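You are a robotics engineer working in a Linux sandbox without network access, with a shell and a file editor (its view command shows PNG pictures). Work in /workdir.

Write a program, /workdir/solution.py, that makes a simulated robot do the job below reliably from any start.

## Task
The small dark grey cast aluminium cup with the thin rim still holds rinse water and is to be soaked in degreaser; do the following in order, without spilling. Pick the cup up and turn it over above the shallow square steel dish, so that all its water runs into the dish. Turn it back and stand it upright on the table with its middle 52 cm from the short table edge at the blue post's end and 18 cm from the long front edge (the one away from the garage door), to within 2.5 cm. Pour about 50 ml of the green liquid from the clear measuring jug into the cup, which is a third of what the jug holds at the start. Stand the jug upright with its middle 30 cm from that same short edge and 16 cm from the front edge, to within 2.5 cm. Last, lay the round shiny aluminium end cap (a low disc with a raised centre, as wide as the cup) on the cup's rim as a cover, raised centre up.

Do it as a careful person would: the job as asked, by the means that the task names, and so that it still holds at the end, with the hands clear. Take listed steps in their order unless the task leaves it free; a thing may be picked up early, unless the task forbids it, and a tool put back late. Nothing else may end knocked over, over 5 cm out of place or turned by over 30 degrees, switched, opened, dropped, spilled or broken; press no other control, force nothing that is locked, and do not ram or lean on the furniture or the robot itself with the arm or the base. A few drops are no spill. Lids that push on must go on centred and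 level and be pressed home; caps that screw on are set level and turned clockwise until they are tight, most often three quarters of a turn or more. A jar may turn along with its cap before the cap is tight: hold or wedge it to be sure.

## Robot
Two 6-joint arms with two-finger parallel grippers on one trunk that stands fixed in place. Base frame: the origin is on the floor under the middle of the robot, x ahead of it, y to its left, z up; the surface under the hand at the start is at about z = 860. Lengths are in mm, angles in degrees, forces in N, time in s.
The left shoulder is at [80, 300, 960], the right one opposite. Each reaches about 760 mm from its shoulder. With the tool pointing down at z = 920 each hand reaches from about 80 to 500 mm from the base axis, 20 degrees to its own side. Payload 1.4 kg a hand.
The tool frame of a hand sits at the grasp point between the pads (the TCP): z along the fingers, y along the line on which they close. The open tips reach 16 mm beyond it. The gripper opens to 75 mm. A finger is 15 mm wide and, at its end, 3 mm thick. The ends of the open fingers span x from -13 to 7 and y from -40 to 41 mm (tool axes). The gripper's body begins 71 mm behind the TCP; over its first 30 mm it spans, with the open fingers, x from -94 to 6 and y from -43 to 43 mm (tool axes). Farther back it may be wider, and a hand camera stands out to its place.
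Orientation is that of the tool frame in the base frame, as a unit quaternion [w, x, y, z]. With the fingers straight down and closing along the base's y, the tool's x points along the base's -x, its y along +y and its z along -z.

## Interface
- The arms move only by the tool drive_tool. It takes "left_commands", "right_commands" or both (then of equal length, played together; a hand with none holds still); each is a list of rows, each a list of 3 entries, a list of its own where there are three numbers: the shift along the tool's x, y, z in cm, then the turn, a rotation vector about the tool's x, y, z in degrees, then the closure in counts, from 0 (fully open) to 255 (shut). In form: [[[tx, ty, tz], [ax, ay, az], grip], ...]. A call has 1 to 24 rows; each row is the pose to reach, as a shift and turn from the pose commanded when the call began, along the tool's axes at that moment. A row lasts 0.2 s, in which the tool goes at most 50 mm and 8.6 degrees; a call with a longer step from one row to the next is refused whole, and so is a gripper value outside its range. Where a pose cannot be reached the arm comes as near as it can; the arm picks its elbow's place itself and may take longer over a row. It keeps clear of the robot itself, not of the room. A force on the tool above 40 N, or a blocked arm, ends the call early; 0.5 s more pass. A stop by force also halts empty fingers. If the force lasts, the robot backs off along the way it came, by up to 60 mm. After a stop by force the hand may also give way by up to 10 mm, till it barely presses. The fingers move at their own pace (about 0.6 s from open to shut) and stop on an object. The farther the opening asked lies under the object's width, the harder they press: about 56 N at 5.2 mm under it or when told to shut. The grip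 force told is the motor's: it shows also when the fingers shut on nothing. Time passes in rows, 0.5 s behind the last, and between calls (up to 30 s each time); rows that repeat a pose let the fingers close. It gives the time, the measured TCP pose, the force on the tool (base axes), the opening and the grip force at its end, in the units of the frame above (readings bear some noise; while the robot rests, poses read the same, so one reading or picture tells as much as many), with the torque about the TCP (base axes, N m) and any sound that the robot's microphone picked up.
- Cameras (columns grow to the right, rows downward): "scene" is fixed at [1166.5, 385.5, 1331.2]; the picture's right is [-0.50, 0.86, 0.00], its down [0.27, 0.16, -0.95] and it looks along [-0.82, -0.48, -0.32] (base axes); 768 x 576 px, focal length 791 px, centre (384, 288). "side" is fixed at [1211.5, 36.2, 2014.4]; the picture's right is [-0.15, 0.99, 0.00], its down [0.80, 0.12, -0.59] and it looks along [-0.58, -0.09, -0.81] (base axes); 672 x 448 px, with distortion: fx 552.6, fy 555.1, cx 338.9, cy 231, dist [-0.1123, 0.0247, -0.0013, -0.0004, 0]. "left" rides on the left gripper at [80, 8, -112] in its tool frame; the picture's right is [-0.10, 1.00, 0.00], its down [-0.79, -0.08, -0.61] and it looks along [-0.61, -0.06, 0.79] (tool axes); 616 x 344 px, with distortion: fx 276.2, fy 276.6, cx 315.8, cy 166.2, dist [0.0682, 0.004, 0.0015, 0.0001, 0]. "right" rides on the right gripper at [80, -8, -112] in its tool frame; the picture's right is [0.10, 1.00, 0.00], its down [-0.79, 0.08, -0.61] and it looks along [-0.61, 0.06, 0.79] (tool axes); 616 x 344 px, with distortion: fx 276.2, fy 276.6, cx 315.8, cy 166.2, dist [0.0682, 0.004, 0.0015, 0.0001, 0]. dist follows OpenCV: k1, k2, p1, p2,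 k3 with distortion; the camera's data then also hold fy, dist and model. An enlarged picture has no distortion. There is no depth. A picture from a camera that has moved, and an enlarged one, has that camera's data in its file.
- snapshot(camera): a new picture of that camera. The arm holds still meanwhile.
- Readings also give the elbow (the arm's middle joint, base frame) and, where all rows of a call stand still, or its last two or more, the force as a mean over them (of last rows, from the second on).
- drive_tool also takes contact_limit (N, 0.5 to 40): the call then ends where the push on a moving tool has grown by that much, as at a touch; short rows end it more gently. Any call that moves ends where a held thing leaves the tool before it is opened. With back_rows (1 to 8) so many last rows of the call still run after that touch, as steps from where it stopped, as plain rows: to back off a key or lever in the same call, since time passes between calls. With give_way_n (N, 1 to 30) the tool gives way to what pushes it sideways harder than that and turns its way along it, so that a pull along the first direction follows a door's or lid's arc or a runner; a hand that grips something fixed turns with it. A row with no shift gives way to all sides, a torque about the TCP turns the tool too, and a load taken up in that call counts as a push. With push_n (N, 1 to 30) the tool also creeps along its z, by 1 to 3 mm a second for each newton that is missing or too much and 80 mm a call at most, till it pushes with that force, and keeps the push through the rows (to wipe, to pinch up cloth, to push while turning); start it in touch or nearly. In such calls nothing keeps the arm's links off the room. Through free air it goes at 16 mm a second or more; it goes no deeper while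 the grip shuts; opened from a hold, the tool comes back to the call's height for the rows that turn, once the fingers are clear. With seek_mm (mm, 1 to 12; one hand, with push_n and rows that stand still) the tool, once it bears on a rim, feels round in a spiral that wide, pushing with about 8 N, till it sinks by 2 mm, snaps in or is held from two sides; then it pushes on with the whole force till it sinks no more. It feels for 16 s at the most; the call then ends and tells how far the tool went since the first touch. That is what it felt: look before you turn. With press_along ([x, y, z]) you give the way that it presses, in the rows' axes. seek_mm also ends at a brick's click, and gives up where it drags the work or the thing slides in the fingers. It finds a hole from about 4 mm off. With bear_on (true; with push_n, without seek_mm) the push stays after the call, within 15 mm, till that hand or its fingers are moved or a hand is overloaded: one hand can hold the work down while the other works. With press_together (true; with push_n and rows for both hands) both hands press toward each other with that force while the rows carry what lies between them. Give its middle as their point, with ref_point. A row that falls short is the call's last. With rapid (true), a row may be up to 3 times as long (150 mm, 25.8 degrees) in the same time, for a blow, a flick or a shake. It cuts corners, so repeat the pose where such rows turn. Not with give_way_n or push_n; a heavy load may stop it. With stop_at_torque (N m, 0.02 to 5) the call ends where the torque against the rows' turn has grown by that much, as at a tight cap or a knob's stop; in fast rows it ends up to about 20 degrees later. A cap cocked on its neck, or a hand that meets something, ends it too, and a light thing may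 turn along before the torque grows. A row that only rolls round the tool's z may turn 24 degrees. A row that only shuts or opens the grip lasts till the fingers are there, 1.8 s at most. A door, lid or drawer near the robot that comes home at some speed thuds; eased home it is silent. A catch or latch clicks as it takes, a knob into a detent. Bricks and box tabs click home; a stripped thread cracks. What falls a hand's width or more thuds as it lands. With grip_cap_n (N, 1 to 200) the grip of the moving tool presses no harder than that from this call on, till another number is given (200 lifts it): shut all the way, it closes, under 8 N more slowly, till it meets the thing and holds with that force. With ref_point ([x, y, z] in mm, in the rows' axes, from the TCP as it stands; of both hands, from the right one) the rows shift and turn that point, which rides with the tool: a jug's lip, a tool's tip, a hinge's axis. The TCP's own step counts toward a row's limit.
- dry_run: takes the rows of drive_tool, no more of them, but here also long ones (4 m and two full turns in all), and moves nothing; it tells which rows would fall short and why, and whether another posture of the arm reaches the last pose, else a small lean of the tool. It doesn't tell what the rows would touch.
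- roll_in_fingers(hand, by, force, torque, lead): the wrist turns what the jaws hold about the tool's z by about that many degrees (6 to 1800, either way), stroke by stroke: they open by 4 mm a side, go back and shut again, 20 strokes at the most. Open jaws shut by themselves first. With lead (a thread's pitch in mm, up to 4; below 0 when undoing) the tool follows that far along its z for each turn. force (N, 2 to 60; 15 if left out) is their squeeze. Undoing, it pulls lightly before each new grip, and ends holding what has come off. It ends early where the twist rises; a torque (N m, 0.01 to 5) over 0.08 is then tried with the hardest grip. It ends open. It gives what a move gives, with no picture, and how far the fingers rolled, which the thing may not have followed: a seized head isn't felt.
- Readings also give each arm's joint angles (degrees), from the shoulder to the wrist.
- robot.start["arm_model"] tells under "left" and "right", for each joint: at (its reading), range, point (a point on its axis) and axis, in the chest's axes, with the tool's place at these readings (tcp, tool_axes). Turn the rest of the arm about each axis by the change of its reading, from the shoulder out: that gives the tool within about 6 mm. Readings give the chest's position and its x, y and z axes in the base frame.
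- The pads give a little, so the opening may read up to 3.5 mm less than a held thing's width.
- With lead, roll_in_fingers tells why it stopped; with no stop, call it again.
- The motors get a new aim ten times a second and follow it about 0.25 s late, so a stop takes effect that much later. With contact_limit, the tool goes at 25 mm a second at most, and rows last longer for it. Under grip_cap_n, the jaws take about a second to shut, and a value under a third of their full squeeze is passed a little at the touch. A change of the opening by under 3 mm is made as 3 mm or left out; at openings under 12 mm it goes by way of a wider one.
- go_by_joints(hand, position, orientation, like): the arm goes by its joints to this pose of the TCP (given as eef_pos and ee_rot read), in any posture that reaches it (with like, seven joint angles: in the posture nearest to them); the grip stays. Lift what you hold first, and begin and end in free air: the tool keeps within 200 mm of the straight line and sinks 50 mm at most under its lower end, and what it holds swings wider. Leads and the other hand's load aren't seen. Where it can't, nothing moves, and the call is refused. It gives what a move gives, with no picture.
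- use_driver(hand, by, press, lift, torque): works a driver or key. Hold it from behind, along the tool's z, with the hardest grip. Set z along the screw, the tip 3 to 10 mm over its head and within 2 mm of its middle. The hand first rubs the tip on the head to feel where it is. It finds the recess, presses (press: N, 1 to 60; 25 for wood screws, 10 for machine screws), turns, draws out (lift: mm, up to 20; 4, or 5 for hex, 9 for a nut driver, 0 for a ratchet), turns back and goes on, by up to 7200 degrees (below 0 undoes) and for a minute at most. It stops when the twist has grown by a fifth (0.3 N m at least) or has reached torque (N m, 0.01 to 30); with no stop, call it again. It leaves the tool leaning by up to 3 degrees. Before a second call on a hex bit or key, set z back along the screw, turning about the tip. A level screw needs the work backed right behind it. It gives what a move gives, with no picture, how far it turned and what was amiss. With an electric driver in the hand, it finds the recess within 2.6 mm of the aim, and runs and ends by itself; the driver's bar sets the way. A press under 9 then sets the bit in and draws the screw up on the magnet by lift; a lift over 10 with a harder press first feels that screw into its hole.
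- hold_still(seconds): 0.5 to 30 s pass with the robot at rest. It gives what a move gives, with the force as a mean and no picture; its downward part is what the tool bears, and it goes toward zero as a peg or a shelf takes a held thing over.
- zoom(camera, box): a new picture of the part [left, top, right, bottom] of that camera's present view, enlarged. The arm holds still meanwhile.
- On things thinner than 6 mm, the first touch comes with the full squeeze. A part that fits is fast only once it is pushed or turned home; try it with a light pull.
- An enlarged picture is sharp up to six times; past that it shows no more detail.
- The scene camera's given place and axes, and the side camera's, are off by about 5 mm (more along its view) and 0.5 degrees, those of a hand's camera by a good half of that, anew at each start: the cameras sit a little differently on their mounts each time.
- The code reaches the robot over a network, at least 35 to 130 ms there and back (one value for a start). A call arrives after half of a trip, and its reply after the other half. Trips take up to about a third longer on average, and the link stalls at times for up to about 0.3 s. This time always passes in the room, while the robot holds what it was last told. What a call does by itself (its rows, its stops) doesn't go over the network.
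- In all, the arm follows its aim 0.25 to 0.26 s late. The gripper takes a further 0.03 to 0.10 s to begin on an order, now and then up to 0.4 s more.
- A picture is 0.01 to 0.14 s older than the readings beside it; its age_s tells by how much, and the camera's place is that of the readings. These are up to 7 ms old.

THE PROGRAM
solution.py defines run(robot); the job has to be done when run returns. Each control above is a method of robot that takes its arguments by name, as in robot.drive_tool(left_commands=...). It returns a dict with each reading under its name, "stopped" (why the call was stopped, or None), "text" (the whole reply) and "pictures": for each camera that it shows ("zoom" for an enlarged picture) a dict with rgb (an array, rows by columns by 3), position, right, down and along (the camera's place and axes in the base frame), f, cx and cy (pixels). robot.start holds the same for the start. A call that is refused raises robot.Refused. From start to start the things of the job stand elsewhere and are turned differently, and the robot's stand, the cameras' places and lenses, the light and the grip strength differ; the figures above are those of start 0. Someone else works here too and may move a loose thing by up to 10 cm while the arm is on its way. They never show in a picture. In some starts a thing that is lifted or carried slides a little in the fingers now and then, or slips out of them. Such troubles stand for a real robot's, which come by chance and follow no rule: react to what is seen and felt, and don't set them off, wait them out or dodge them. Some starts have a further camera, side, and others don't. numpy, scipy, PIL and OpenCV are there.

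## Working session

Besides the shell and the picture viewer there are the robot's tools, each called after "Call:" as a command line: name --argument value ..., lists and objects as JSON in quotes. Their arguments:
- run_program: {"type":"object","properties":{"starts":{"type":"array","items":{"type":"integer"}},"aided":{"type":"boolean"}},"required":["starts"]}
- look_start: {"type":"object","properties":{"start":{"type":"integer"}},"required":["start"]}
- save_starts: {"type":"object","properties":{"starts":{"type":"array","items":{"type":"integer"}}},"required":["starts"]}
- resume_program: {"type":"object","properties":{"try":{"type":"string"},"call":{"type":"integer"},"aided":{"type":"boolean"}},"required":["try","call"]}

Start 0 reads:
time_s: 0.0
left_eef_pos: [396.0, 300.4, 886.7]
left_ee_rot: [-0.002, 0.004, 1.0, 0.004]
left_contact_force: [-0.4, -0.6, 0.5]
left_ft_torque: [0.03, -0.02, -0.04]
left_opening: 75.1
left_finger_force: 0.1
left_joint angles: [0.2, 26.6, 0.0, 93.1, 60.5, 90.4, -0.3]
left_elbow: [198.1, 300.1, 1196.0]
right_eef_pos: [398.5, -299.6, 885.6]
right_ee_rot: [0.004, -0.003, 1.0, 0.003]
right_contact_force: [-0.4, -0.2, -0.5]
right_ft_torque: [0.0, 0.03, 0.0]
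right_opening: 75.1
right_finger_force: 0.0
right_joint angles: [-0.1, 26.6, 0.0, 93.2, 59.7, 89.7, -0.3]
right_elbow: [198.0, -300.2, 1195.9]
chest position: [-0.1, -0.1, 959.9]
chest axes: [[1.0, 0.0, 0.0], [0.0, 1.0, 0.0], [0.0, 0.0, 1.0]]
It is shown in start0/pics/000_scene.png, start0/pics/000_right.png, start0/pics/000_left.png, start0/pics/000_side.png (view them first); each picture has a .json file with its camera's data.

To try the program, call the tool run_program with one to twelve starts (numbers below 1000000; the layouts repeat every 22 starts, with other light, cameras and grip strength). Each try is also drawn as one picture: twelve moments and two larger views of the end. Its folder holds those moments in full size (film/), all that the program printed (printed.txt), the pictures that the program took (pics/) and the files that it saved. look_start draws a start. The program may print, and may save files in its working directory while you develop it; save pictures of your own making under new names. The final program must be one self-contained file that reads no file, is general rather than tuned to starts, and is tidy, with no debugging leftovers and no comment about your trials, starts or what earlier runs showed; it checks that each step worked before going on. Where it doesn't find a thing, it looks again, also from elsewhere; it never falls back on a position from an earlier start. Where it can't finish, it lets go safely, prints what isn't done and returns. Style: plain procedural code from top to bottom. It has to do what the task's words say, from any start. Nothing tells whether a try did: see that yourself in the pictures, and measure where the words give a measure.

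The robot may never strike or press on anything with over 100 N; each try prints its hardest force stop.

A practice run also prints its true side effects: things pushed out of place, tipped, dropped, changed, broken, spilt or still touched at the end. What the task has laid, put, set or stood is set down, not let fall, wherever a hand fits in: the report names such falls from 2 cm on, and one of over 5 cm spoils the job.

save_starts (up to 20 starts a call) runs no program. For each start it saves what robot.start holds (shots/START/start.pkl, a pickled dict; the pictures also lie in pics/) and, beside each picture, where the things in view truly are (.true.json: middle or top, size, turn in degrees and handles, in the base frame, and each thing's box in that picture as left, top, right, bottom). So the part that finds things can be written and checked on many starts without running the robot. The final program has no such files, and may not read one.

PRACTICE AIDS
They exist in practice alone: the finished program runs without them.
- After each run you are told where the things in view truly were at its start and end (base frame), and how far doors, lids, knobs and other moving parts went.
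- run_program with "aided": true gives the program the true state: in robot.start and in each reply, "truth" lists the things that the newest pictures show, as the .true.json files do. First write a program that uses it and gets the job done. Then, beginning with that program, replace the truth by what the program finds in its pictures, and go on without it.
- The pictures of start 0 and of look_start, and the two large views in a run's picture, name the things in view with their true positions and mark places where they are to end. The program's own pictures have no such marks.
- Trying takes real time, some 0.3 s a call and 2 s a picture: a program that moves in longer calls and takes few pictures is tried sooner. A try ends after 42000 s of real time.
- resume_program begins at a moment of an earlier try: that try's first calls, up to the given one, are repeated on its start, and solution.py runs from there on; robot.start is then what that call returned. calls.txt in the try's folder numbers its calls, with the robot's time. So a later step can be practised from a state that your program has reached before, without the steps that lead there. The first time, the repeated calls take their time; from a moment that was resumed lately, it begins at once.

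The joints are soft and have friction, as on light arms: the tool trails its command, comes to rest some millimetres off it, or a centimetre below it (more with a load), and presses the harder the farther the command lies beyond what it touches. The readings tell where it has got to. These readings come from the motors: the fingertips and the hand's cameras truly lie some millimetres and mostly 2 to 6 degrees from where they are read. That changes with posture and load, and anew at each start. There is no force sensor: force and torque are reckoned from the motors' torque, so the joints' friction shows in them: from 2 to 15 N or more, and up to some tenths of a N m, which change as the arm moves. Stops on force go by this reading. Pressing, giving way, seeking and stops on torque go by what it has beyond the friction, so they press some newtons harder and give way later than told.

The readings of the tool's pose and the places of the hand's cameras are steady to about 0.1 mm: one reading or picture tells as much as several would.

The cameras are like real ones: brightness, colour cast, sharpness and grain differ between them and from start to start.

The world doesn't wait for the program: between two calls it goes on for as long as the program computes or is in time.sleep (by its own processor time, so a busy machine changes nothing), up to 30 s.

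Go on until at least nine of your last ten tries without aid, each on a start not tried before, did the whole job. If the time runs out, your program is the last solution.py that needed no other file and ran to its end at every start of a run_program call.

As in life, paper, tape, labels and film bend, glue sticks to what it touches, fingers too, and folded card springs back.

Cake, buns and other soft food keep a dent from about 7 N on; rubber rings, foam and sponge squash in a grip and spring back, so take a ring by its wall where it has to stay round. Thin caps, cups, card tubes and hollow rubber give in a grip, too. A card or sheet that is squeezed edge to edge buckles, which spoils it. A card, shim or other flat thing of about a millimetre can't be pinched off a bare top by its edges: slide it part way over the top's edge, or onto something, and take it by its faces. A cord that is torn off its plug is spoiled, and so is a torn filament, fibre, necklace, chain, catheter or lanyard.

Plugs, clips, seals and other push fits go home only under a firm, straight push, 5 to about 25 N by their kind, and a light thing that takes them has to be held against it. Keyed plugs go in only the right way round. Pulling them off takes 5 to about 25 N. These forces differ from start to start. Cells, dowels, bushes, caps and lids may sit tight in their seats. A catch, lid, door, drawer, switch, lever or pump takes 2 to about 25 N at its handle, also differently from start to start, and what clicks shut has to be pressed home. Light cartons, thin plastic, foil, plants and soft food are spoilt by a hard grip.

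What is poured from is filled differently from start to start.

```bash
cd /workdir; ls -laR . | head -50; cat start0/pics/*.json; nproc; free -g; python3 -V
```

```text
.:
total 16
drwxr-xr-x  4 agent agent 4096 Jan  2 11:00 .
drwxr-xr-x 22 root  root  4096 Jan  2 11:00 ..
drwxr-xr-x  2 agent agent 4096 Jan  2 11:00 pics
drwxr-xr-x  3 agent agent 4096 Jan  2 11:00 start0

./pics:
total 8
drwxr-xr-x 2 agent agent 4096 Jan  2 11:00 .
drwxr-xr-x 4 agent agent 4096 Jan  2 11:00 ..

./start0:
total 12
drwxr-xr-x 3 agent agent 4096 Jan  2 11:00 .
drwxr-xr-x 4 agent agent 4096 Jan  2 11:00 ..
drwxr-xr-x 2 agent agent 4096 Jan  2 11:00 pics

./start0/pics:
total 1600
drwxr-xr-x 2 agent agent   4096 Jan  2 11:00 .
drwxr-xr-x 3 agent agent   4096 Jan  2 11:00 ..
-rw-r--r-- 1 agent agent    272 Jan  1  1970 000_left.json
-rw-r--r-- 1 agent agent 300594 Jan  1  1970 000_left.png
-rw-r--r-- 1 agent agent    270 Jan  1  1970 000_right.json
-rw-r--r-- 1 agent agent 289672 Jan  1  1970 000_right.png
-rw-r--r-- 1 agent agent    197 Jan  1  1970 000_scene.json
-rw-r--r-- 1 agent agent 580164 Jan  1  1970 000_scene.png
-rw-r--r-- 1 agent agent    274 Jan  1  1970 000_side.json
-rw-r--r-- 1 agent agent 435778 Jan  1  1970 000_side.png
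{"position": [316.0, 307.7, 999.2], "right": [0.1078, 0.9941, 0.0065], "down": [0.7877, -0.0893, 0.6095], "along": [0.6066, -0.0606, -0.7927], "f": 276.2, "cx": 315.8, "cy": 166.2, "fy": 276.6, "dist": [0.0682, 0.004, 0.0015, 0.0001, 0], "model": "radial", "age_s": 0.047}{"position": [318.5, -309.8, 996.0], "right": [-0.1004, 0.995, 0.0025], "down": [0.7815, 0.0773, 0.6191], "along": [0.6158, 0.064, -0.7853], "f": 276.2, "cx": 315.8, "cy": 166.2, "fy": 276.6, "dist": [0.0682, 0.004, 0.0015, 0.0001, 0], "model": "radial", "age_s": 0.034}{"position": [1166.5, 385.5, 1331.2], "right": [-0.5025, 0.8646, 0.0], "down": [0.2733, 0.1589, -0.9487], "along": [-0.8203, -0.4767, -0.3162], "f": 791.3, "cx": 384.0, "cy": 288.0, "age_s": 0.101}{"position": [1211.5, 36.2, 2014.4], "right": [-0.1465, 0.9892, 0.0], "down": [0.8011, 0.1186, -0.5867], "along": [-0.5804, -0.086, -0.8098], "f": 552.6, "cx": 338.9, "cy": 231.0, "fy": 555.1, "dist": [-0.1123, 0.0247, -0.0013, -0.0004, 0], "model": "radial", "age_s": 0.08}2
               total        used        free      shared  buff/cache   available
Mem:               3           0           3           0           0           3
Swap:              0           0           0
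Python 3.13.15
```

View /workdir/start0/pics/000_scene.png

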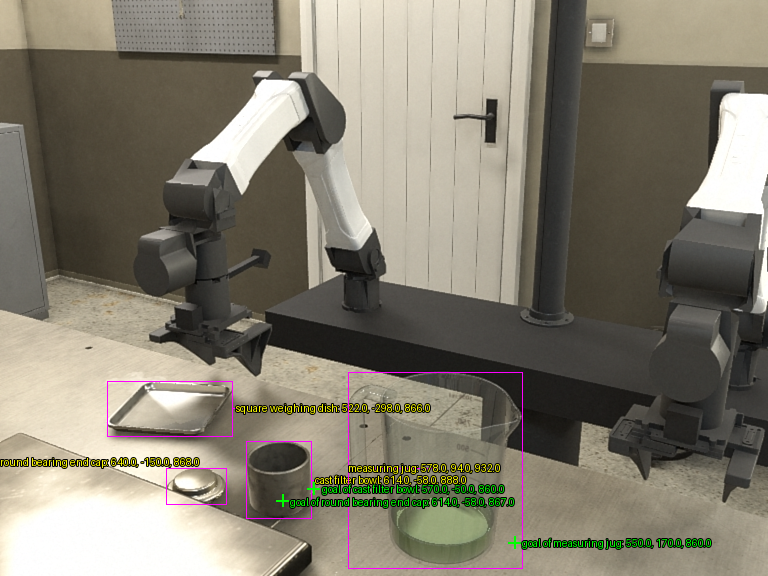

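View /workdir/start0/pics/000_side.png

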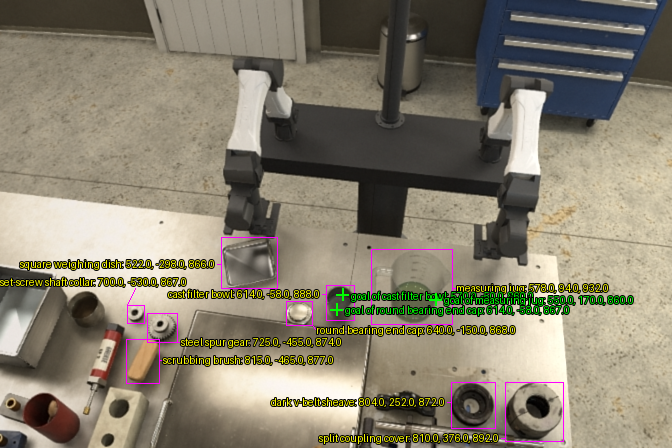

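View /workdir/start0/pics/000_left.png

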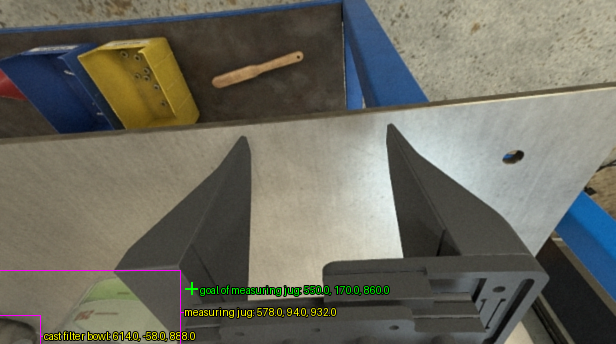

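View /workdir/start0/pics/000_right.png

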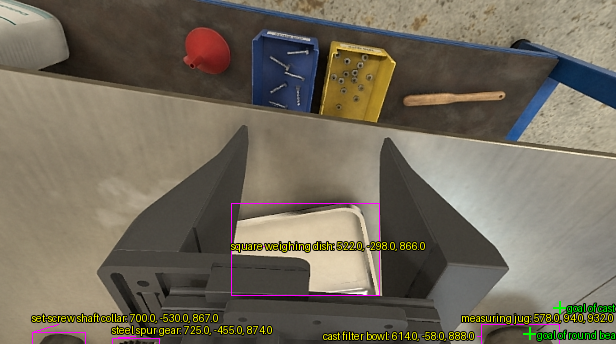

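Call:
save_starts --starts '[0,1,2,3,4,5,6,7,8,9,10,11,12,13,14,15,16,17,18,19]'

```text
shots/0: start.pkl, pics/000_scene.true.json, pics/000_right.true.json, pics/000_left.true.json, pics/000_side.true.json
shots/1: start.pkl, pics/000_scene.true.json, pics/000_right.true.json, pics/000_left.true.json, pics/000_side.true.json
shots/2: start.pkl, pics/000_scene.true.json, pics/000_right.true.json, pics/000_left.true.json, pics/000_side.true.json
shots/3: start.pkl, pics/000_scene.true.json, pics/000_right.true.json, pics/000_left.true.json, pics/000_side.true.json
shots/4: start.pkl, pics/000_scene.true.json, pics/000_right.true.json, pics/000_left.true.json, pics/000_side.true.json
shots/5: start.pkl, pics/000_scene.true.json, pics/000_right.true.json, pics/000_left.true.json, pics/000_side.true.json
shots/6: start.pkl, pics/000_scene.true.json, pics/000_right.true.json, pics/000_left.true.json, pics/000_side.true.json
shots/7: start.pkl, pics/000_scene.true.json, pics/000_right.true.json, pics/000_left.true.json, pics/000_side.true.json
shots/8: start.pkl, pics/000_scene.true.json, pics/000_right.true.json, pics/000_left.true.json, pics/000_side.true.json
shots/9: start.pkl, pics/000_scene.true.json, pics/000_right.true.json, pics/000_left.true.json, pics/000_side.true.json
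shots/10: start.pkl, pics/000_scene.true.json, pics/000_right.true.json, pics/000_left.true.json, pics/000_side.true.json
shots/11: start.pkl, pics/000_scene.true.json, pics/000_right.true.json, pics/000_left.true.json, pics/000_side.true.json
shots/12: start.pkl, pics/000_scene.true.json, pics/000_right.true.json, pics/000_left.true.json, pics/000_side.true.json
shots/13: start.pkl, pics/000_scene.true.json, pics/000_right.true.json, pics/000_left.true.json, pics/000_side.true.json
shots/14: start.pkl, pics/000_scene.true.json, pics/000_right.true.json, pics/000_left.true.json, pics/000_side.true.json
shots/15: start.pkl, pics/000_scene.true.json, pics/000_right.true.json, pics/000_left.true.json, pics/000_side.true.json
shots/16: start.pkl, pics/000_scene.true.json, pics/000_right.true.json, pics/000_left.true.json, pics/000_side.true.json
shots/17: start.pkl, pics/000_scene.true.json, pics/000_right.true.json, pics/000_left.true.json, pics/000_side.true.json
shots/18: start.pkl, pics/000_scene.true.json, pics/000_right.true.json, pics/000_left.true.json, pics/000_side.true.json
shots/19: start.pkl, pics/000_scene.true.json, pics/000_right.true.json, pics/000_left.true.json, pics/000_side.true.json
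```

Call:
save_starts --starts '[20,21,22,23,24,25,26,27,28,29,30,31,32,33,34,35,36,37,38,39]'

```text
shots/20: start.pkl, pics/000_scene.true.json, pics/000_right.true.json, pics/000_left.true.json, pics/000_side.true.json
shots/21: start.pkl, pics/000_scene.true.json, pics/000_right.true.json, pics/000_left.true.json, pics/000_side.true.json
shots/22: start.pkl, pics/000_scene.true.json, pics/000_right.true.json, pics/000_left.true.json, pics/000_side.true.json
shots/23: start.pkl, pics/000_scene.true.json, pics/000_right.true.json, pics/000_left.true.json, pics/000_side.true.json
shots/24: start.pkl, pics/000_scene.true.json, pics/000_right.true.json, pics/000_left.true.json, pics/000_side.true.json
shots/25: start.pkl, pics/000_scene.true.json, pics/000_right.true.json, pics/000_left.true.json, pics/000_side.true.json
shots/26: start.pkl, pics/000_scene.true.json, pics/000_right.true.json, pics/000_left.true.json, pics/000_side.true.json
shots/27: start.pkl, pics/000_scene.true.json, pics/000_right.true.json, pics/000_left.true.json, pics/000_side.true.json
shots/28: start.pkl, pics/000_scene.true.json, pics/000_right.true.json, pics/000_left.true.json, pics/000_side.true.json
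shots/29: start.pkl, pics/000_scene.true.json, pics/000_right.true.json, pics/000_left.true.json, pics/000_side.true.json
shots/30: start.pkl, pics/000_scene.true.json, pics/000_right.true.json, pics/000_left.true.json, pics/000_side.true.json
shots/31: start.pkl, pics/000_scene.true.json, pics/000_right.true.json, pics/000_left.true.json, pics/000_side.true.json
shots/32: start.pkl, pics/000_scene.true.json, pics/000_right.true.json, pics/000_left.true.json, pics/000_side.true.json
shots/33: start.pkl, pics/000_scene.true.json, pics/000_right.true.json, pics/000_left.true.json, pics/000_side.true.json
shots/34: start.pkl, pics/000_scene.true.json, pics/000_right.true.json, pics/000_left.true.json, pics/000_side.true.json
shots/35: start.pkl, pics/000_scene.true.json, pics/000_right.true.json, pics/000_left.true.json, pics/000_side.true.json
shots/36: start.pkl, pics/000_scene.true.json, pics/000_right.true.json, pics/000_left.true.json, pics/000_side.true.json
shots/37: start.pkl, pics/000_scene.true.json, pics/000_right.true.json, pics/000_left.true.json, pics/000_side.true.json
shots/38: start.pkl, pics/000_scene.true.json, pics/000_right.true.json, pics/000_left.true.json, pics/000_side.true.json
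shots/39: start.pkl, pics/000_scene.true.json, pics/000_right.true.json, pics/000_left.true.json, pics/000_side.true.json
```

```bash
cd /workdir; ls shots/0 shots/0/pics; cat shots/0/pics/000_side.true.json; echo; cat shots/0/pics/000_scene.true.json; python3 -c "
import pickle
s=pickle.load(open('shots/0/start.pkl','rb'))
for k,v in s.items():
    if k=='pictures':
        for c,p in v.items(): print(c,{a:(b if a!='rgb' else b.shape) for a,b in p.items()})
    else: print(k,':',v)
"
```

```text
shots/0:
pics
start.pkl

shots/0/pics:
000_left.json
000_left.png
000_left.true.json
000_right.json
000_right.png
000_right.true.json
000_scene.json
000_scene.png
000_scene.true.json
000_side.json
000_side.png
000_side.true.json
{"time_s": 0.0, "things": [{"name": "cast filter bowl", "centre": [614.0, -58.0, 888.0], "size": [64.0, 62.0, 55.0], "yaw": 128.0, "tilt": 0, "foot_top_z": [860.0, 915.0], "box": [326, 285, 354, 320]}, {"name": "square weighing dish", "centre": [522.0, -298.0, 866.0], "size": [120.0, 120.0, 12.0], "yaw": -68.0, "tilt": 0, "foot_top_z": [860.0, 872.0], "box": [221, 237, 277, 288]}, {"name": "table front strip", "top": [525.0, -320.0, 860.0], "size": [1500.0, 250.0], "yaw": -90.0}, {"name": "measuring jug", "centre": [578.0, 94.0, 932.0], "size": [173.0, 120.0, 145.0], "yaw": -90.0, "tilt": 0, "foot_top_z": [860.0, 1005.0], "handles": [[578.0, 14.0, 940.0]], "box": [371, 249, 452, 324]}, {"name": "round bearing end cap", "centre": [640.0, -150.0, 868.0], "size": [62.0, 62.0, 16.0], "yaw": -90.0, "tilt": 0, "foot_top_z": [860.0, 876.0], "box": [286, 301, 312, 325]}, {"name": "steel spur gear", "centre": [725.0, -455.0, 874.0], "size": [64.0, 64.0, 28.0], "yaw": -90.0, "tilt": 0, "foot_top_z": [860.0, 888.0], "box": [147, 313, 177, 342]}, {"name": "set-screw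 shaft collar", "centre": [700.0, -530.0, 867.0], "size": [37.0, 37.0, 14.0], "yaw": -90.0, "tilt": 0, "foot_top_z": [860.0, 874.0], "box": [127, 305, 144, 323]}, {"name": "dark v-belt sheave", "centre": [804.0, 252.0, 872.0], "size": [87.0, 87.0, 24.0], "yaw": -90.0, "tilt": 0, "foot_top_z": [860.0, 884.0], "box": [451, 382, 495, 428]}, {"name": "split coupling cover", "centre": [810.0, 376.0, 892.0], "size": [102.0, 102.0, 64.0], "yaw": -90.0, "tilt": 0, "foot_top_z": [860.0, 924.0], "box": [505, 382, 563, 441]}, {"name": "scrubbing brush", "centre": [815.0, -465.0, 877.0], "size": [95.0, 36.0, 34.0], "yaw": -8.0, "tilt": 0, "foot_top_z": [860.0, 894.0], "box": [126, 339, 159, 383]}]}
{"time_s": 0.0, "things": [{"name": "cast filter bowl", "centre": [614.0, -58.0, 888.0], "size": [64.0, 62.0, 55.0], "yaw": 128.0, "tilt": 0, "foot_top_z": [860.0, 915.0], "box": [246, 441, 311, 518]}, {"name": "square weighing dish", "centre": [522.0, -298.0, 866.0], "size": [120.0, 120.0, 12.0], "yaw": -68.0, "tilt": 0, "foot_top_z": [860.0, 872.0], "box": [107, 381, 232, 436]}, {"name": "table front strip", "top": [525.0, -320.0, 860.0], "size": [1500.0, 250.0], "yaw": -90.0}, {"name": "measuring jug", "centre": [578.0, 94.0, 932.0], "size": [173.0, 120.0, 145.0], "yaw": -90.0, "tilt": 0, "foot_top_z": [860.0, 1005.0], "handles": [[578.0, 14.0, 940.0]], "box": [348, 372, 522, 568]}, {"name": "round bearing end cap", "centre": [640.0, -150.0, 868.0], "size": [62.0, 62.0, 16.0], "yaw": -90.0, "tilt": 0, "foot_top_z": [860.0, 876.0], "box": [166, 468, 226, 504]}, {"name": "steel spur gear", "centre": [725.0, -455.0, 874.0], "size": [64.0, 64.0, 28.0], "yaw": -90.0, "tilt": 0, "foot_top_z": [860.0, 888.0]}, {"name": "set-screw shaft collar", "centre": [700.0, -530.0, 867.0], "size": [37.0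, 37.0, 14.0], "yaw": -90.0, "tilt": 0, "foot_top_z": [860.0, 874.0]}, {"name": "dark v-belt sheave", "centre": [804.0, 252.0, 872.0], "size": [87.0, 87.0, 24.0], "yaw": -90.0, "tilt": 0, "foot_top_z": [860.0, 884.0]}, {"name": "split coupling cover", "centre": [810.0, 376.0, 892.0], "size": [102.0, 102.0, 64.0], "yaw": -90.0, "tilt": 0, "foot_top_z": [860.0, 924.0]}, {"name": "scrubbing brush", "centre": [815.0, -465.0, 877.0], "size": [95.0, 36.0, 34.0], "yaw": -8.0, "tilt": 0, "foot_top_z": [860.0, 894.0]}]}stopped : None
text : time_s: 0.0
left_eef_pos: [396.0, 300.4, 886.7]
left_ee_rot: [-0.002, 0.004, 1.0, 0.004]
left_contact_force: [-0.4, -0.6, 0.5]
left_ft_torque: [0.03, -0.02, -0.04]
left_opening: 75.1
left_finger_force: 0.1
left_joint angles: [0.2, 26.6, 0.0, 93.1, 60.5, 90.4, -0.3]
left_elbow: [198.1, 300.1, 1196.0]
right_eef_pos: [398.5, -299.6, 885.6]
right_ee_rot: [0.004, -0.003, 1.0, 0.003]
right_contact_force: [-0.4, -0.2, -0.5]
right_ft_torque: [0.0, 0.03, 0.0]
right_opening: 75.1
right_finger_force: 0.0
right_joint angles: [-0.1, 26.6, 0.0, 93.2, 59.7, 89.7, -0.3]
right_elbow: [198.0, -300.2, 1195.9]
chest position: [-0.1, -0.1, 959.9]
chest axes: [[1.0, 0.0, 0.0], [0.0, 1.0, 0.0], [0.0, 0.0, 1.0]]
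time_s : 0.0
left_eef_pos : [396.0, 300.4, 886.7]
left_ee_rot : [-0.002, 0.004, 1.0, 0.004]
left_contact_force : [-0.4, -0.6, 0.5]
left_ft_torque : [0.03, -0.02, -0.04]
left_opening : 75.1
left_finger_force : 0.1
left_joint angles : [0.2, 26.6, 0.0, 93.1, 60.5, 90.4, -0.3]
left_elbow : [198.1, 300.1, 1196.0]
right_eef_pos : [398.5, -299.6, 885.6]
right_ee_rot : [0.004, -0.003, 1.0, 0.003]
right_contact_force : [-0.4, -0.2, -0.5]
right_ft_torque : [0.0, 0.03, 0.0]
right_opening : 75.1
right_finger_force : 0.0
right_joint angles : [-0.1, 26.6, 0.0, 93.2, 59.7, 89.7, -0.3]
right_elbow : [198.0, -300.2, 1195.9]
chest position : [-0.1, -0.1, 959.9]
chest axes : [[1.0, 0.0, 0.0], [0.0, 1.0, 0.0], [0.0, 0.0, 1.0]]
scene {'position': array([1166.5,  385.5, 1331.2]), 'right': array([-0.5025,  0.8646,  0.    ]), 'down': array([ 0.2733,  0.1589, -0.9487]), 'along': array([-0.8203, -0.4767, -0.3162]), 'f': 791.3, 'cx': 384.0, 'cy': 288.0, 'age_s': 0.101, 'rgb': (576, 768, 3)}
right {'position': array([ 318.5, -309.8,  996. ]), 'right': array([-0.1004,  0.995 ,  0.0025]), 'down': array([0.7815, 0.0773, 0.6191]), 'along': array([ 0.6158,  0.064 , -0.7853]), 'f': 276.2, 'cx': 315.8, 'cy': 166.2, 'fy': 276.6, 'dist': array([0.0682, 0.004 , 0.0015, 0.0001, 0.    ]), 'model': 'radial', 'age_s': 0.034, 'rgb': (344, 616, 3)}
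left {'position': array([316. , 307.7, 999.2]), 'right': array([0.1078, 0.9941, 0.0065]), 'down': array([ 0.7877, -0.0893,  0.6095]), 'along': array([ 0.6066, -0.0606, -0.7927]), 'f': 276.2, 'cx': 315.8, 'cy': 166.2, 'fy': 276.6, 'dist': array([0.0682, 0.004 , 0.0015, 0.0001, 0.    ]), 'model': 'radial', 'age_s': 0.047, 'rgb': (344, 616, 3)}
side {'position': array([1211.5,   36.2, 2014.4]), 'right': array([-0.1465,  0.9892,  0.    ]), 'down': array([ 0.8011,  0.1186, -0.5867]), 'along': array([-0.5804, -0.086 , -0.8098]), 'f': 552.6, 'cx': 338.9, 'cy': 231.0, 'fy': 555.1, 'dist': array([-0.1123,  0.0247, -0.0013, -0.0004,  0.    ]), 'model': 'radial', 'age_s': 0.08, 'rgb': (448, 672, 3)}
arm_model : {'left': {'at': [0.19, 26.55, 0.0, 93.15, 60.46, 90.43, -0.32], 'range': [[-148.0, 173.0], [-88.0, 118.0], [0.0, 0.0], [2.0, 175.0], [-88.0, 88.0], [2.0, 178.0], [-118.0, 118.0]], 'point': [[60.0, 300.0, -40.9], [80.0, 299.9, 0.0], [80.0, 299.9, 0.0], [198.0, 299.5, 236.2], [440.6, 298.7, 166.9], [479.8, 298.6, 92.8], [440.3, 299.0, 57.6]], 'axis': [[0.0, 0.0, -1.0], [0.0033, 1.0, 0.0], [0.0, 0.0, 0.0], [0.0033, 1.0, 0.0], [0.0033, 1.0, 0.0], [1.0, -0.0033, -0.0028], [0.0028, -0.0076, 1.0]], 'slides': [False, False, False, False, False, False, False], 'tcp': [395.9, 300.4, -73.3], 'tool_axes': [[-1.0, 0.0088, 0.0028], [0.0088, 0.9999, 0.0076], [-0.0028, 0.0076, -1.0]]}, 'right': {'at': [-0.05, 26.61, 0.0, 93.24, 59.69, 89.74, -0.3], 'range': [[-148.0, 173.0], [-88.0, 118.0], [0.0, 0.0], [2.0, 175.0], [-88.0, 88.0], [2.0, 178.0], [-118.0, 118.0]], 'point': [[60.0, -300.0, -40.9], [80.0, -300.0, 0.0], [80.0, -300.0, 0.0], [198.2, -300.1, 236.0], [440.6, -300.3, 166.2], [480.7, -300.4, 92.5], [441.5, -300.2, 56.9]], 'axis': [[0.0, 0.0, 1.0], [0.0009, 1.0, 0.0], [0.0, 0.0, 0.0],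 [0.0009, 1.0, 0.0], [0.0009, 1.0, 0.0], [-1.0, 0.0009, -0.0081], [0.0081, 0.0045, -1.0]], 'slides': [False, False, False, False, False, False, False], 'tcp': [398.6, -299.8, -74.5], 'tool_axes': [[-1.0, -0.0044, -0.0081], [-0.0044, 1.0, 0.0045], [0.0081, 0.0045, -1.0]]}}
```

```bash
cd /workdir; cat > summ.py <<'E'
import pickle,json,glob,numpy as np
for i in range(40):
    s=pickle.load(open(f'shots/{i}/start.pkl','rb'))
    T={}
    for f in glob.glob(f'shots/{i}/pics/*.true.json'):
        for t in json.load(open(f))['things']: T[t['name']]=t
    def g(n):
        t=T.get(n)
        if not t: return 'NONE'
        return f"{[int(v) for v in t.get('centre',t.get('top'))]} y{int(t['yaw'])}"
    print(i,list(s['pictures']),'cup',g('cast filter bowl'),'dish',g('square weighing dish'),'jug',g('measuring jug'),T['measuring jug'].get('handles'),'cap',g('round bearing end cap'),'tab',g('table front strip'))
    print('    ',T['cast filter bowl']['size'],T['square weighing dish']['size'],T['measuring jug']['size'],T['round bearing end cap']['size'],s['pictures']['scene']['position'],s['pictures']['scene']['f'],s['left_eef_pos'],s['chest position'], len(T))
E
python3 summ.py
```

```text
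0 ['scene', 'right', 'left', 'side'] cup [614, -58, 888] y128 dish [522, -298, 866] y-68 jug [578, 94, 932] y-90 [[578.0, 14.0, 940.0]] cap [640, -150, 868] y-90 tab [525, -320, 860] y-90
     [64.0, 62.0, 55.0] [120.0, 120.0, 12.0] [173.0, 120.0, 145.0] [62.0, 62.0, 16.0] [1166.5  385.5 1331.2] 791.3 [396.0, 300.4, 886.7] [-0.1, -0.1, 959.9] 10
1 ['scene', 'right', 'left', 'side'] cup [587, 103, 888] y-75 dish [452, -132, 866] y89 jug [575, 340, 932] y-90 [[575.0, 260.0, 940.0]] cap [595, -173, 868] y159 tab [525, -220, 860] y-90
     [64.0, 62.0, 55.0] [120.0, 120.0, 12.0] [173.0, 120.0, 145.0] [62.0, 62.0, 16.0] [ 886.9 -617.2 1284.6] 657.2 [393.6, 299.9, 892.4] [0.2, -0.2, 960.1] 13
2 ['scene', 'right', 'left', 'side'] cup [459, 46, 888] y-15 dish [452, -201, 866] y3 jug [628, 225, 932] y-90 [[628.0, 145.0, 940.0]] cap [611, -160, 868] y-121 tab [525, -270, 860] y-90
     [64.0, 62.0, 55.0] [120.0, 120.0, 12.0] [173.0, 120.0, 145.0] [62.0, 62.0, 16.0] [ 528.8 -774.2 1323.3] 721.4 [397.1, 297.5, 885.3] [0.2, -0.1, 959.9] 11
3 ['scene', 'right', 'left', 'side'] cup [558, 13, 888] y-92 dish [458, -187, 866] y-40 jug [488, 287, 932] y-90 [[488.0, 207.0, 940.0]] cap [590, -100, 868] y-90 tab [475, -270, 860] y-90
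     [64.0, 62.0, 55.0] [120.0, 120.0, 12.0] [173.0, 120.0, 145.0] [62.0, 62.0, 16.0] [1231.6   58.7 1269.3] 770.6 [305.9, 298.1, 884.0] [-0.1, 0.0, 960.1] 8
4 ['scene', 'right', 'left', 'side'] cup [504, -13, 888] y-24 dish [498, -253, 866] y97 jug [599, 336, 932] y-90 [[599.0, 256.0, 940.0]] cap [590, -50, 868] y-90 tab [475, -220, 860] y-90
     [64.0, 62.0, 55.0] [120.0, 120.0, 12.0] [173.0, 120.0, 145.0] [62.0, 62.0, 16.0] [ 617.5  865.2 1355.2] 770.4 [397.7, 300.3, 885.7] [0.1, 0.2, 960.2] 15
5 ['scene', 'right', 'left', 'side'] cup [489, -40, 888] y76 dish [477, -182, 866] y-62 jug [536, 221, 932] y-90 [[536.0, 141.0, 940.0]] cap [621, -154, 868] y-6 tab [525, -270, 860] y-90
     [64.0, 62.0, 55.0] [120.0, 120.0, 12.0] [173.0, 120.0, 145.0] [62.0, 62.0, 16.0] [1203.4 -250.5 1225.1] 716.2 [305.3, 300.7, 886.5] [0.0, -0.1, 960.1] 9
6 ['scene', 'right', 'left', 'side'] cup [577, -20, 888] y37 dish [542, -175, 866] y97 jug [680, 357, 932] y-90 [[680.0, 277.0, 940.0]] cap [690, -50, 868] y-90 tab [575, -220, 860] y-90
     [64.0, 62.0, 55.0] [120.0, 120.0, 12.0] [173.0, 120.0, 145.0] [62.0, 62.0, 16.0] [1068.8 -588.  1240.3] 735.0 [397.6, 297.4, 884.5] [-0.1, -0.0, 959.7] 8
7 ['scene', 'right', 'left', 'side'] cup [609, 66, 888] y-143 dish [478, -164, 866] y-53 jug [533, 315, 932] y-90 [[533.0, 235.0, 940.0]] cap [640, -50, 868] y-90 tab [525, -220, 860] y-90
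     [64.0, 62.0, 55.0] [120.0, 120.0, 12.0] [173.0, 120.0, 145.0] [62.0, 62.0, 16.0] [ 839.9  738.5 1360.4] 791.3 [306.7, 298.4, 886.4] [-0.1, 0.0, 959.9] 10
8 ['scene', 'right', 'left', 'side'] cup [457, 35, 888] y84 dish [501, -220, 866] y9 jug [404, 188, 932] y-90 [[404.0, 108.0, 940.0]] cap [590, -100, 868] y-90 tab [475, -270, 860] y-90
     [64.0, 62.0, 55.0] [120.0, 120.0, 12.0] [173.0, 120.0, 145.0] [62.0, 62.0, 16.0] [ 813.6 -709.5 1196.5] 632.7 [497.4, 299.5, 886.5] [0.1, 0.1, 960.1] 16
9 ['scene', 'right', 'left', 'side'] cup [549, -31, 888] y-72 dish [567, -396, 866] y-175 jug [593, 151, 932] y-90 [[593.0, 71.0, 940.0]] cap [640, -150, 868] y-90 tab [525, -320, 860] y-90
     [64.0, 62.0, 55.0] [120.0, 120.0, 12.0] [173.0, 120.0, 145.0] [62.0, 62.0, 16.0] [ 986.7  587.8 1394.6] 779.8 [397.6, 300.4, 884.9] [0.2, 0.0, 960.0] 9
10 ['scene', 'right', 'left', 'side'] cup [439, -52, 888] y16 dish [488, -237, 866] y-168 jug [497, 206, 932] y-90 [[497.0, 126.0, 940.0]] cap [528, -85, 868] y-174 tab [525, -270, 860] y-90
     [64.0, 62.0, 55.0] [120.0, 120.0, 12.0] [173.0, 120.0, 145.0] [62.0, 62.0, 16.0] [ 769.3  679.6 1378.1] 791.3 [307.1, 299.7, 885.8] [0.1, -0.1, 959.9] 9
11 ['scene', 'right', 'left', 'side'] cup [477, -112, 888] y-22 dish [511, -373, 866] y-173 jug [515, 192, 932] y-90 [[515.0, 112.0, 940.0]] cap [613, -164, 868] y81 tab [525, -320, 860] y-90
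     [64.0, 62.0, 55.0] [120.0, 120.0, 12.0] [173.0, 120.0, 145.0] [62.0, 62.0, 16.0] [ 955.  -738.9 1333.1] 680.5 [305.0, 300.2, 885.4] [-0.1, -0.0, 960.0] 8
12 ['scene', 'right', 'left', 'side'] cup [580, -12, 888] y36 dish [630, -197, 866] y0 jug [683, 256, 932] y-90 [[683.0, 176.0, 940.0]] cap [690, -50, 868] y-90 tab [575, -220, 860] y-90
     [64.0, 62.0, 55.0] [120.0, 120.0, 12.0] [173.0, 120.0, 145.0] [62.0, 62.0, 16.0] [ 708.9  810.1 1301.1] 791.3 [398.5, 296.8, 884.9] [-0.0, 0.1, 960.2] 8
13 ['scene', 'right', 'left', 'side'] cup [498, 72, 888] y-5 dish [463, -155, 866] y43 jug [595, 372, 932] y-90 [[595.0, 292.0, 940.0]] cap [640, -50, 868] y-90 tab [525, -220, 860] y-90
     [64.0, 62.0, 55.0] [120.0, 120.0, 12.0] [173.0, 120.0, 145.0] [62.0, 62.0, 16.0] [1013.9  637.1 1410.3] 754.3 [399.8, 300.9, 885.8] [0.0, 0.0, 959.9] 14
14 ['scene', 'right', 'left', 'side'] cup [527, 61, 888] y14 dish [505, -149, 866] y-121 jug [561, 255, 932] y-90 [[561.0, 175.0, 940.0]] cap [690, -50, 868] y-90 tab [575, -220, 860] y-90
     [64.0, 62.0, 55.0] [120.0, 120.0, 12.0] [173.0, 120.0, 145.0] [62.0, 62.0, 16.0] [1133.9  469.3 1318.4] 791.3 [397.7, 299.4, 885.4] [-0.1, -0.1, 959.9] 8
15 ['scene', 'right', 'left', 'side'] cup [508, -45, 888] y52 dish [467, -282, 866] y-40 jug [641, 194, 932] y-90 [[641.0, 114.0, 940.0]] cap [640, -150, 868] y-90 tab [525, -320, 860] y-90
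     [64.0, 62.0, 55.0] [120.0, 120.0, 12.0] [173.0, 120.0, 145.0] [62.0, 62.0, 16.0] [ 912.8 -718.8 1249. ] 661.0 [397.4, 301.6, 885.7] [-0.0, -0.1, 959.9] 8
16 ['scene', 'right', 'left', 'side'] cup [580, -137, 888] y-56 dish [561, -284, 866] y-143 jug [647, 309, 932] y-90 [[647.0, 229.0, 940.0]] cap [703, -187, 868] y160 tab [625, -270, 860] y-90
     [64.0, 62.0, 55.0] [120.0, 120.0, 12.0] [173.0, 120.0, 145.0] [62.0, 62.0, 16.0] [1295.5  361.3 1350.7] 724.3 [399.4, 303.8, 884.6] [-0.1, 0.1, 960.0] 6
17 ['scene', 'right', 'left', 'side'] cup [563, -43, 888] y137 dish [500, -335, 866] y-44 jug [565, 120, 932] y-90 [[565.0, 40.0, 940.0]] cap [623, -165, 868] y-129 tab [575, -320, 860] y-90
     [64.0, 62.0, 55.0] [120.0, 120.0, 12.0] [173.0, 120.0, 145.0] [62.0, 62.0, 16.0] [1536.6  477.  1296.6] 791.3 [397.4, 303.1, 885.0] [-0.1, 0.1, 960.3] 7
18 ['scene', 'right', 'left', 'side'] cup [454, 32, 888] y93 dish [443, -198, 866] y92 jug [584, 296, 932] y-90 [[584.0, 216.0, 940.0]] cap [492, -52, 868] y-165 tab [475, -220, 860] y-90
     [64.0, 62.0, 55.0] [120.0, 120.0, 12.0] [173.0, 120.0, 145.0] [62.0, 62.0, 16.0] [1196.  -208.8 1297.6] 764.5 [396.2, 297.1, 884.8] [-0.0, 0.2, 959.8] 11
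19 ['scene', 'right', 'left', 'side'] cup [555, 41, 888] y117 dish [498, -251, 866] y-81 jug [665, 257, 932] y-90 [[665.0, 177.0, 940.0]] cap [690, -100, 868] y-90 tab [575, -270, 860] y-90
     [64.0, 62.0, 55.0] [120.0, 120.0, 12.0] [173.0, 120.0, 145.0] [62.0, 62.0, 16.0] [1113.8 -531.5 1181. ] 707.3 [392.9, 300.3, 889.8] [0.1, 0.0, 960.0] 7
20 ['scene', 'right', 'left', 'side'] cup [428, -127, 888] y-75 dish [509, -300, 866] y-5 jug [512, 88, 932] y-90 [[512.0, 8.0, 940.0]] cap [640, -150, 868] y-90 tab [525, -320, 860] y-90
     [64.0, 62.0, 55.0] [120.0, 120.0, 12.0] [173.0, 120.0, 145.0] [62.0, 62.0, 16.0] [1063.   510.2 1249.4] 791.3 [393.9, 299.4, 891.8] [-0.0, -0.1, 960.0] 9
21 ['scene', 'right', 'left', 'side'] cup [426, -23, 888] y103 dish [523, -321, 866] y49 jug [556, 311, 932] y-90 [[556.0, 231.0, 940.0]] cap [578, -88, 868] y-5 tab [525, -270, 860] y-90
     [64.0, 62.0, 55.0] [120.0, 120.0, 12.0] [173.0, 120.0, 145.0] [62.0, 62.0, 16.0] [1016.5 -667.1 1305.4] 655.8 [397.0, 299.7, 886.3] [-0.0, -0.0, 960.1] 13
22 ['scene', 'right', 'left', 'side'] cup [614, -58, 888] y128 dish [522, -298, 866] y-68 jug [578, 94, 932] y-90 [[578.0, 14.0, 940.0]] cap [640, -150, 868] y-90 tab [525, -320, 860] y-90
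     [64.0, 62.0, 55.0] [120.0, 120.0, 12.0] [173.0, 120.0, 145.0] [62.0, 62.0, 16.0] [1436.9  630.5 1331.2] 791.3 [395.3, 297.3, 886.5] [0.1, 0.2, 960.0] 10
23 ['scene', 'right', 'left', 'side'] cup [587, 103, 888] y-75 dish [452, -132, 866] y89 jug [575, 340, 932] y-90 [[575.0, 260.0, 940.0]] cap [595, -173, 868] y159 tab [525, -220, 860] y-90
     [64.0, 62.0, 55.0] [120.0, 120.0, 12.0] [173.0, 120.0, 145.0] [62.0, 62.0, 16.0] [1253.7  149.1 1214.4] 688.4 [392.9, 302.4, 890.5] [-0.0, -0.1, 959.9] 10
24 ['scene', 'right', 'left', 'side'] cup [459, 46, 888] y-15 dish [452, -201, 866] y3 jug [628, 225, 932] y-90 [[628.0, 145.0, 940.0]] cap [611, -160, 868] y-121 tab [525, -270, 860] y-90
     [64.0, 62.0, 55.0] [120.0, 120.0, 12.0] [173.0, 120.0, 145.0] [62.0, 62.0, 16.0] [ 803.5  698.6 1342. ] 784.1 [396.9, 297.0, 885.3] [-0.1, -0.0, 960.2] 11
25 ['scene', 'right', 'left', 'side'] cup [558, 13, 888] y-92 dish [458, -187, 866] y-40 jug [488, 287, 932] y-90 [[488.0, 207.0, 940.0]] cap [590, -100, 868] y-90 tab [475, -270, 860] y-90
     [64.0, 62.0, 55.0] [120.0, 120.0, 12.0] [173.0, 120.0, 145.0] [62.0, 62.0, 16.0] [ 887.8  648.9 1369.3] 791.3 [305.5, 300.0, 885.5] [-0.1, 0.0, 960.0] 9
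26 ['scene', 'right', 'left', 'side'] cup [504, -13, 888] y-24 dish [498, -253, 866] y97 jug [599, 336, 932] y-90 [[599.0, 256.0, 940.0]] cap [590, -50, 868] y-90 tab [475, -220, 860] y-90
     [64.0, 62.0, 55.0] [120.0, 120.0, 12.0] [173.0, 120.0, 145.0] [62.0, 62.0, 16.0] [ 791.3  789.2 1403.9] 734.1 [397.7, 300.4, 885.6] [-0.1, -0.0, 959.9] 15
27 ['scene', 'right', 'left', 'side'] cup [489, -40, 888] y76 dish [477, -182, 866] y-62 jug [536, 221, 932] y-90 [[536.0, 141.0, 940.0]] cap [621, -154, 868] y-6 tab [525, -270, 860] y-90
     [64.0, 62.0, 55.0] [120.0, 120.0, 12.0] [173.0, 120.0, 145.0] [62.0, 62.0, 16.0] [ 599.1  764.  1324.2] 791.3 [304.7, 300.3, 886.5] [0.1, -0.0, 960.1] 9
28 ['scene', 'right', 'left', 'side'] cup [577, -20, 888] y37 dish [542, -175, 866] y97 jug [680, 357, 932] y-90 [[680.0, 277.0, 940.0]] cap [690, -50, 868] y-90 tab [575, -220, 860] y-90
     [64.0, 62.0, 55.0] [120.0, 120.0, 12.0] [173.0, 120.0, 145.0] [62.0, 62.0, 16.0] [ 924.5 -675.1 1281.9] 718.2 [397.6, 301.2, 885.1] [-0.1, -0.0, 960.0] 8
29 ['scene', 'right', 'left', 'side'] cup [609, 66, 888] y-143 dish [478, -164, 866] y-53 jug [533, 315, 932] y-90 [[533.0, 235.0, 940.0]] cap [640, -50, 868] y-90 tab [525, -220, 860] y-90
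     [64.0, 62.0, 55.0] [120.0, 120.0, 12.0] [173.0, 120.0, 145.0] [62.0, 62.0, 16.0] [1068.3 -510.1 1206.4] 720.7 [307.4, 302.1, 885.9] [0.1, 0.1, 960.0] 10
30 ['scene', 'right', 'left', 'side'] cup [457, 35, 888] y84 dish [501, -220, 866] y9 jug [404, 188, 932] y-90 [[404.0, 108.0, 940.0]] cap [590, -100, 868] y-90 tab [475, -270, 860] y-90
     [64.0, 62.0, 55.0] [120.0, 120.0, 12.0] [173.0, 120.0, 145.0] [62.0, 62.0, 16.0] [1251.3 -701.1 1481.8] 791.3 [497.9, 299.0, 888.4] [0.1, -0.1, 960.0] 16
31 ['scene', 'right', 'left', 'side'] cup [549, -31, 888] y-72 dish [567, -396, 866] y-175 jug [593, 151, 932] y-90 [[593.0, 71.0, 940.0]] cap [640, -150, 868] y-90 tab [525, -320, 860] y-90
     [64.0, 62.0, 55.0] [120.0, 120.0, 12.0] [173.0, 120.0, 145.0] [62.0, 62.0, 16.0] [1210.6 -561.9 1284.4] 734.1 [398.1, 302.9, 885.0] [-0.1, -0.1, 960.0] 8
32 ['scene', 'right', 'left', 'side'] cup [439, -52, 888] y16 dish [488, -237, 866] y-168 jug [497, 206, 932] y-90 [[497.0, 126.0, 940.0]] cap [528, -85, 868] y-174 tab [525, -270, 860] y-90
     [64.0, 62.0, 55.0] [120.0, 120.0, 12.0] [173.0, 120.0, 145.0] [62.0, 62.0, 16.0] [1492.5  213.8 1455.4] 791.3 [307.0, 302.7, 885.7] [0.1, -0.2, 960.0] 9
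33 ['scene', 'right', 'left', 'side'] cup [477, -112, 888] y-22 dish [511, -373, 866] y-173 jug [515, 192, 932] y-90 [[515.0, 112.0, 940.0]] cap [613, -164, 868] y81 tab [525, -320, 860] y-90
     [64.0, 62.0, 55.0] [120.0, 120.0, 12.0] [173.0, 120.0, 145.0] [62.0, 62.0, 16.0] [1316.5  -68.3 1194.9] 710.2 [304.8, 301.1, 885.9] [-0.1, -0.0, 960.1] 7
34 ['scene', 'right', 'left', 'side'] cup [580, -12, 888] y36 dish [630, -197, 866] y0 jug [683, 256, 932] y-90 [[683.0, 176.0, 940.0]] cap [690, -50, 868] y-90 tab [575, -220, 860] y-90
     [64.0, 62.0, 55.0] [120.0, 120.0, 12.0] [173.0, 120.0, 145.0] [62.0, 62.0, 16.0] [ 617.1  820.  1316.3] 791.3 [398.1, 300.2, 884.6] [-0.1, -0.2, 959.9] 8
35 ['scene', 'right', 'left', 'side'] cup [498, 72, 888] y-5 dish [463, -155, 866] y43 jug [595, 372, 932] y-90 [[595.0, 292.0, 940.0]] cap [640, -50, 868] y-90 tab [525, -220, 860] y-90
     [64.0, 62.0, 55.0] [120.0, 120.0, 12.0] [173.0, 120.0, 145.0] [62.0, 62.0, 16.0] [1005.   644.3 1412.3] 749.8 [399.8, 300.1, 885.8] [0.2, -0.1, 959.9] 13
36 ['scene', 'right', 'left', 'side'] cup [527, 61, 888] y14 dish [505, -149, 866] y-121 jug [561, 255, 932] y-90 [[561.0, 175.0, 940.0]] cap [690, -50, 868] y-90 tab [575, -220, 860] y-90
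     [64.0, 62.0, 55.0] [120.0, 120.0, 12.0] [173.0, 120.0, 145.0] [62.0, 62.0, 16.0] [1389.8 -694.1 1317.1] 791.3 [397.7, 300.9, 884.8] [-0.0, -0.1, 960.0] 8
37 ['scene', 'right', 'left', 'side'] cup [508, -45, 888] y52 dish [467, -282, 866] y-40 jug [641, 194, 932] y-90 [[641.0, 114.0, 940.0]] cap [640, -150, 868] y-90 tab [525, -320, 860] y-90
     [64.0, 62.0, 55.0] [120.0, 120.0, 12.0] [173.0, 120.0, 145.0] [62.0, 62.0, 16.0] [ 883.8 -733.9 1260.3] 658.0 [397.3, 299.8, 885.7] [0.0, -0.1, 960.0] 8
38 ['scene', 'right', 'left', 'side'] cup [580, -137, 888] y-56 dish [561, -284, 866] y-143 jug [647, 309, 932] y-90 [[647.0, 229.0, 940.0]] cap [703, -187, 868] y160 tab [625, -270, 860] y-90
     [64.0, 62.0, 55.0] [120.0, 120.0, 12.0] [173.0, 120.0, 145.0] [62.0, 62.0, 16.0] [1013.4  689.1 1381.2] 789.4 [399.5, 302.9, 885.4] [-0.0, 0.1, 960.2] 7
39 ['scene', 'right', 'left', 'side'] cup [563, -43, 888] y137 dish [500, -335, 866] y-44 jug [565, 120, 932] y-90 [[565.0, 40.0, 940.0]] cap [623, -165, 868] y-129 tab [575, -320, 860] y-90
     [64.0, 62.0, 55.0] [120.0, 120.0, 12.0] [173.0, 120.0, 145.0] [62.0, 62.0, 16.0] [1303.1    1.7 1283.3] 750.6 [397.4, 300.2, 885.3] [-0.2, 0.1, 960.1] 7
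```

```bash
cd /workdir; cat > mont.py <<'E'
import pickle,sys,numpy as np,cv2
cam=sys.argv[1]; ids=list(map(int,sys.argv[3:])); ims=[]
for i in ids:
    s=pickle.load(open(f'shots/{i}/start.pkl','rb'))
    if cam in s['pictures']:
        im=s['pictures'][cam]['rgb'][:,:,::-1].copy()
        cv2.putText(im,str(i),(5,25),0,0.9,(0,0,255),2); ims.append(im)
n=3
while len(ims)%n: ims.append(np.zeros_like(ims[0]))
cv2.imwrite(sys.argv[2],np.vstack([np.hstack(ims[k:k+n]) for k in range(0,len(ims),n)]))
E
python3 mont.py scene /tmp/a.png 1 2 3 4 5 6 7 8 9;python3 mont.py side /tmp/b.png 1 2 3 4 5 6 7 8 9
```

```text
(no output)
```

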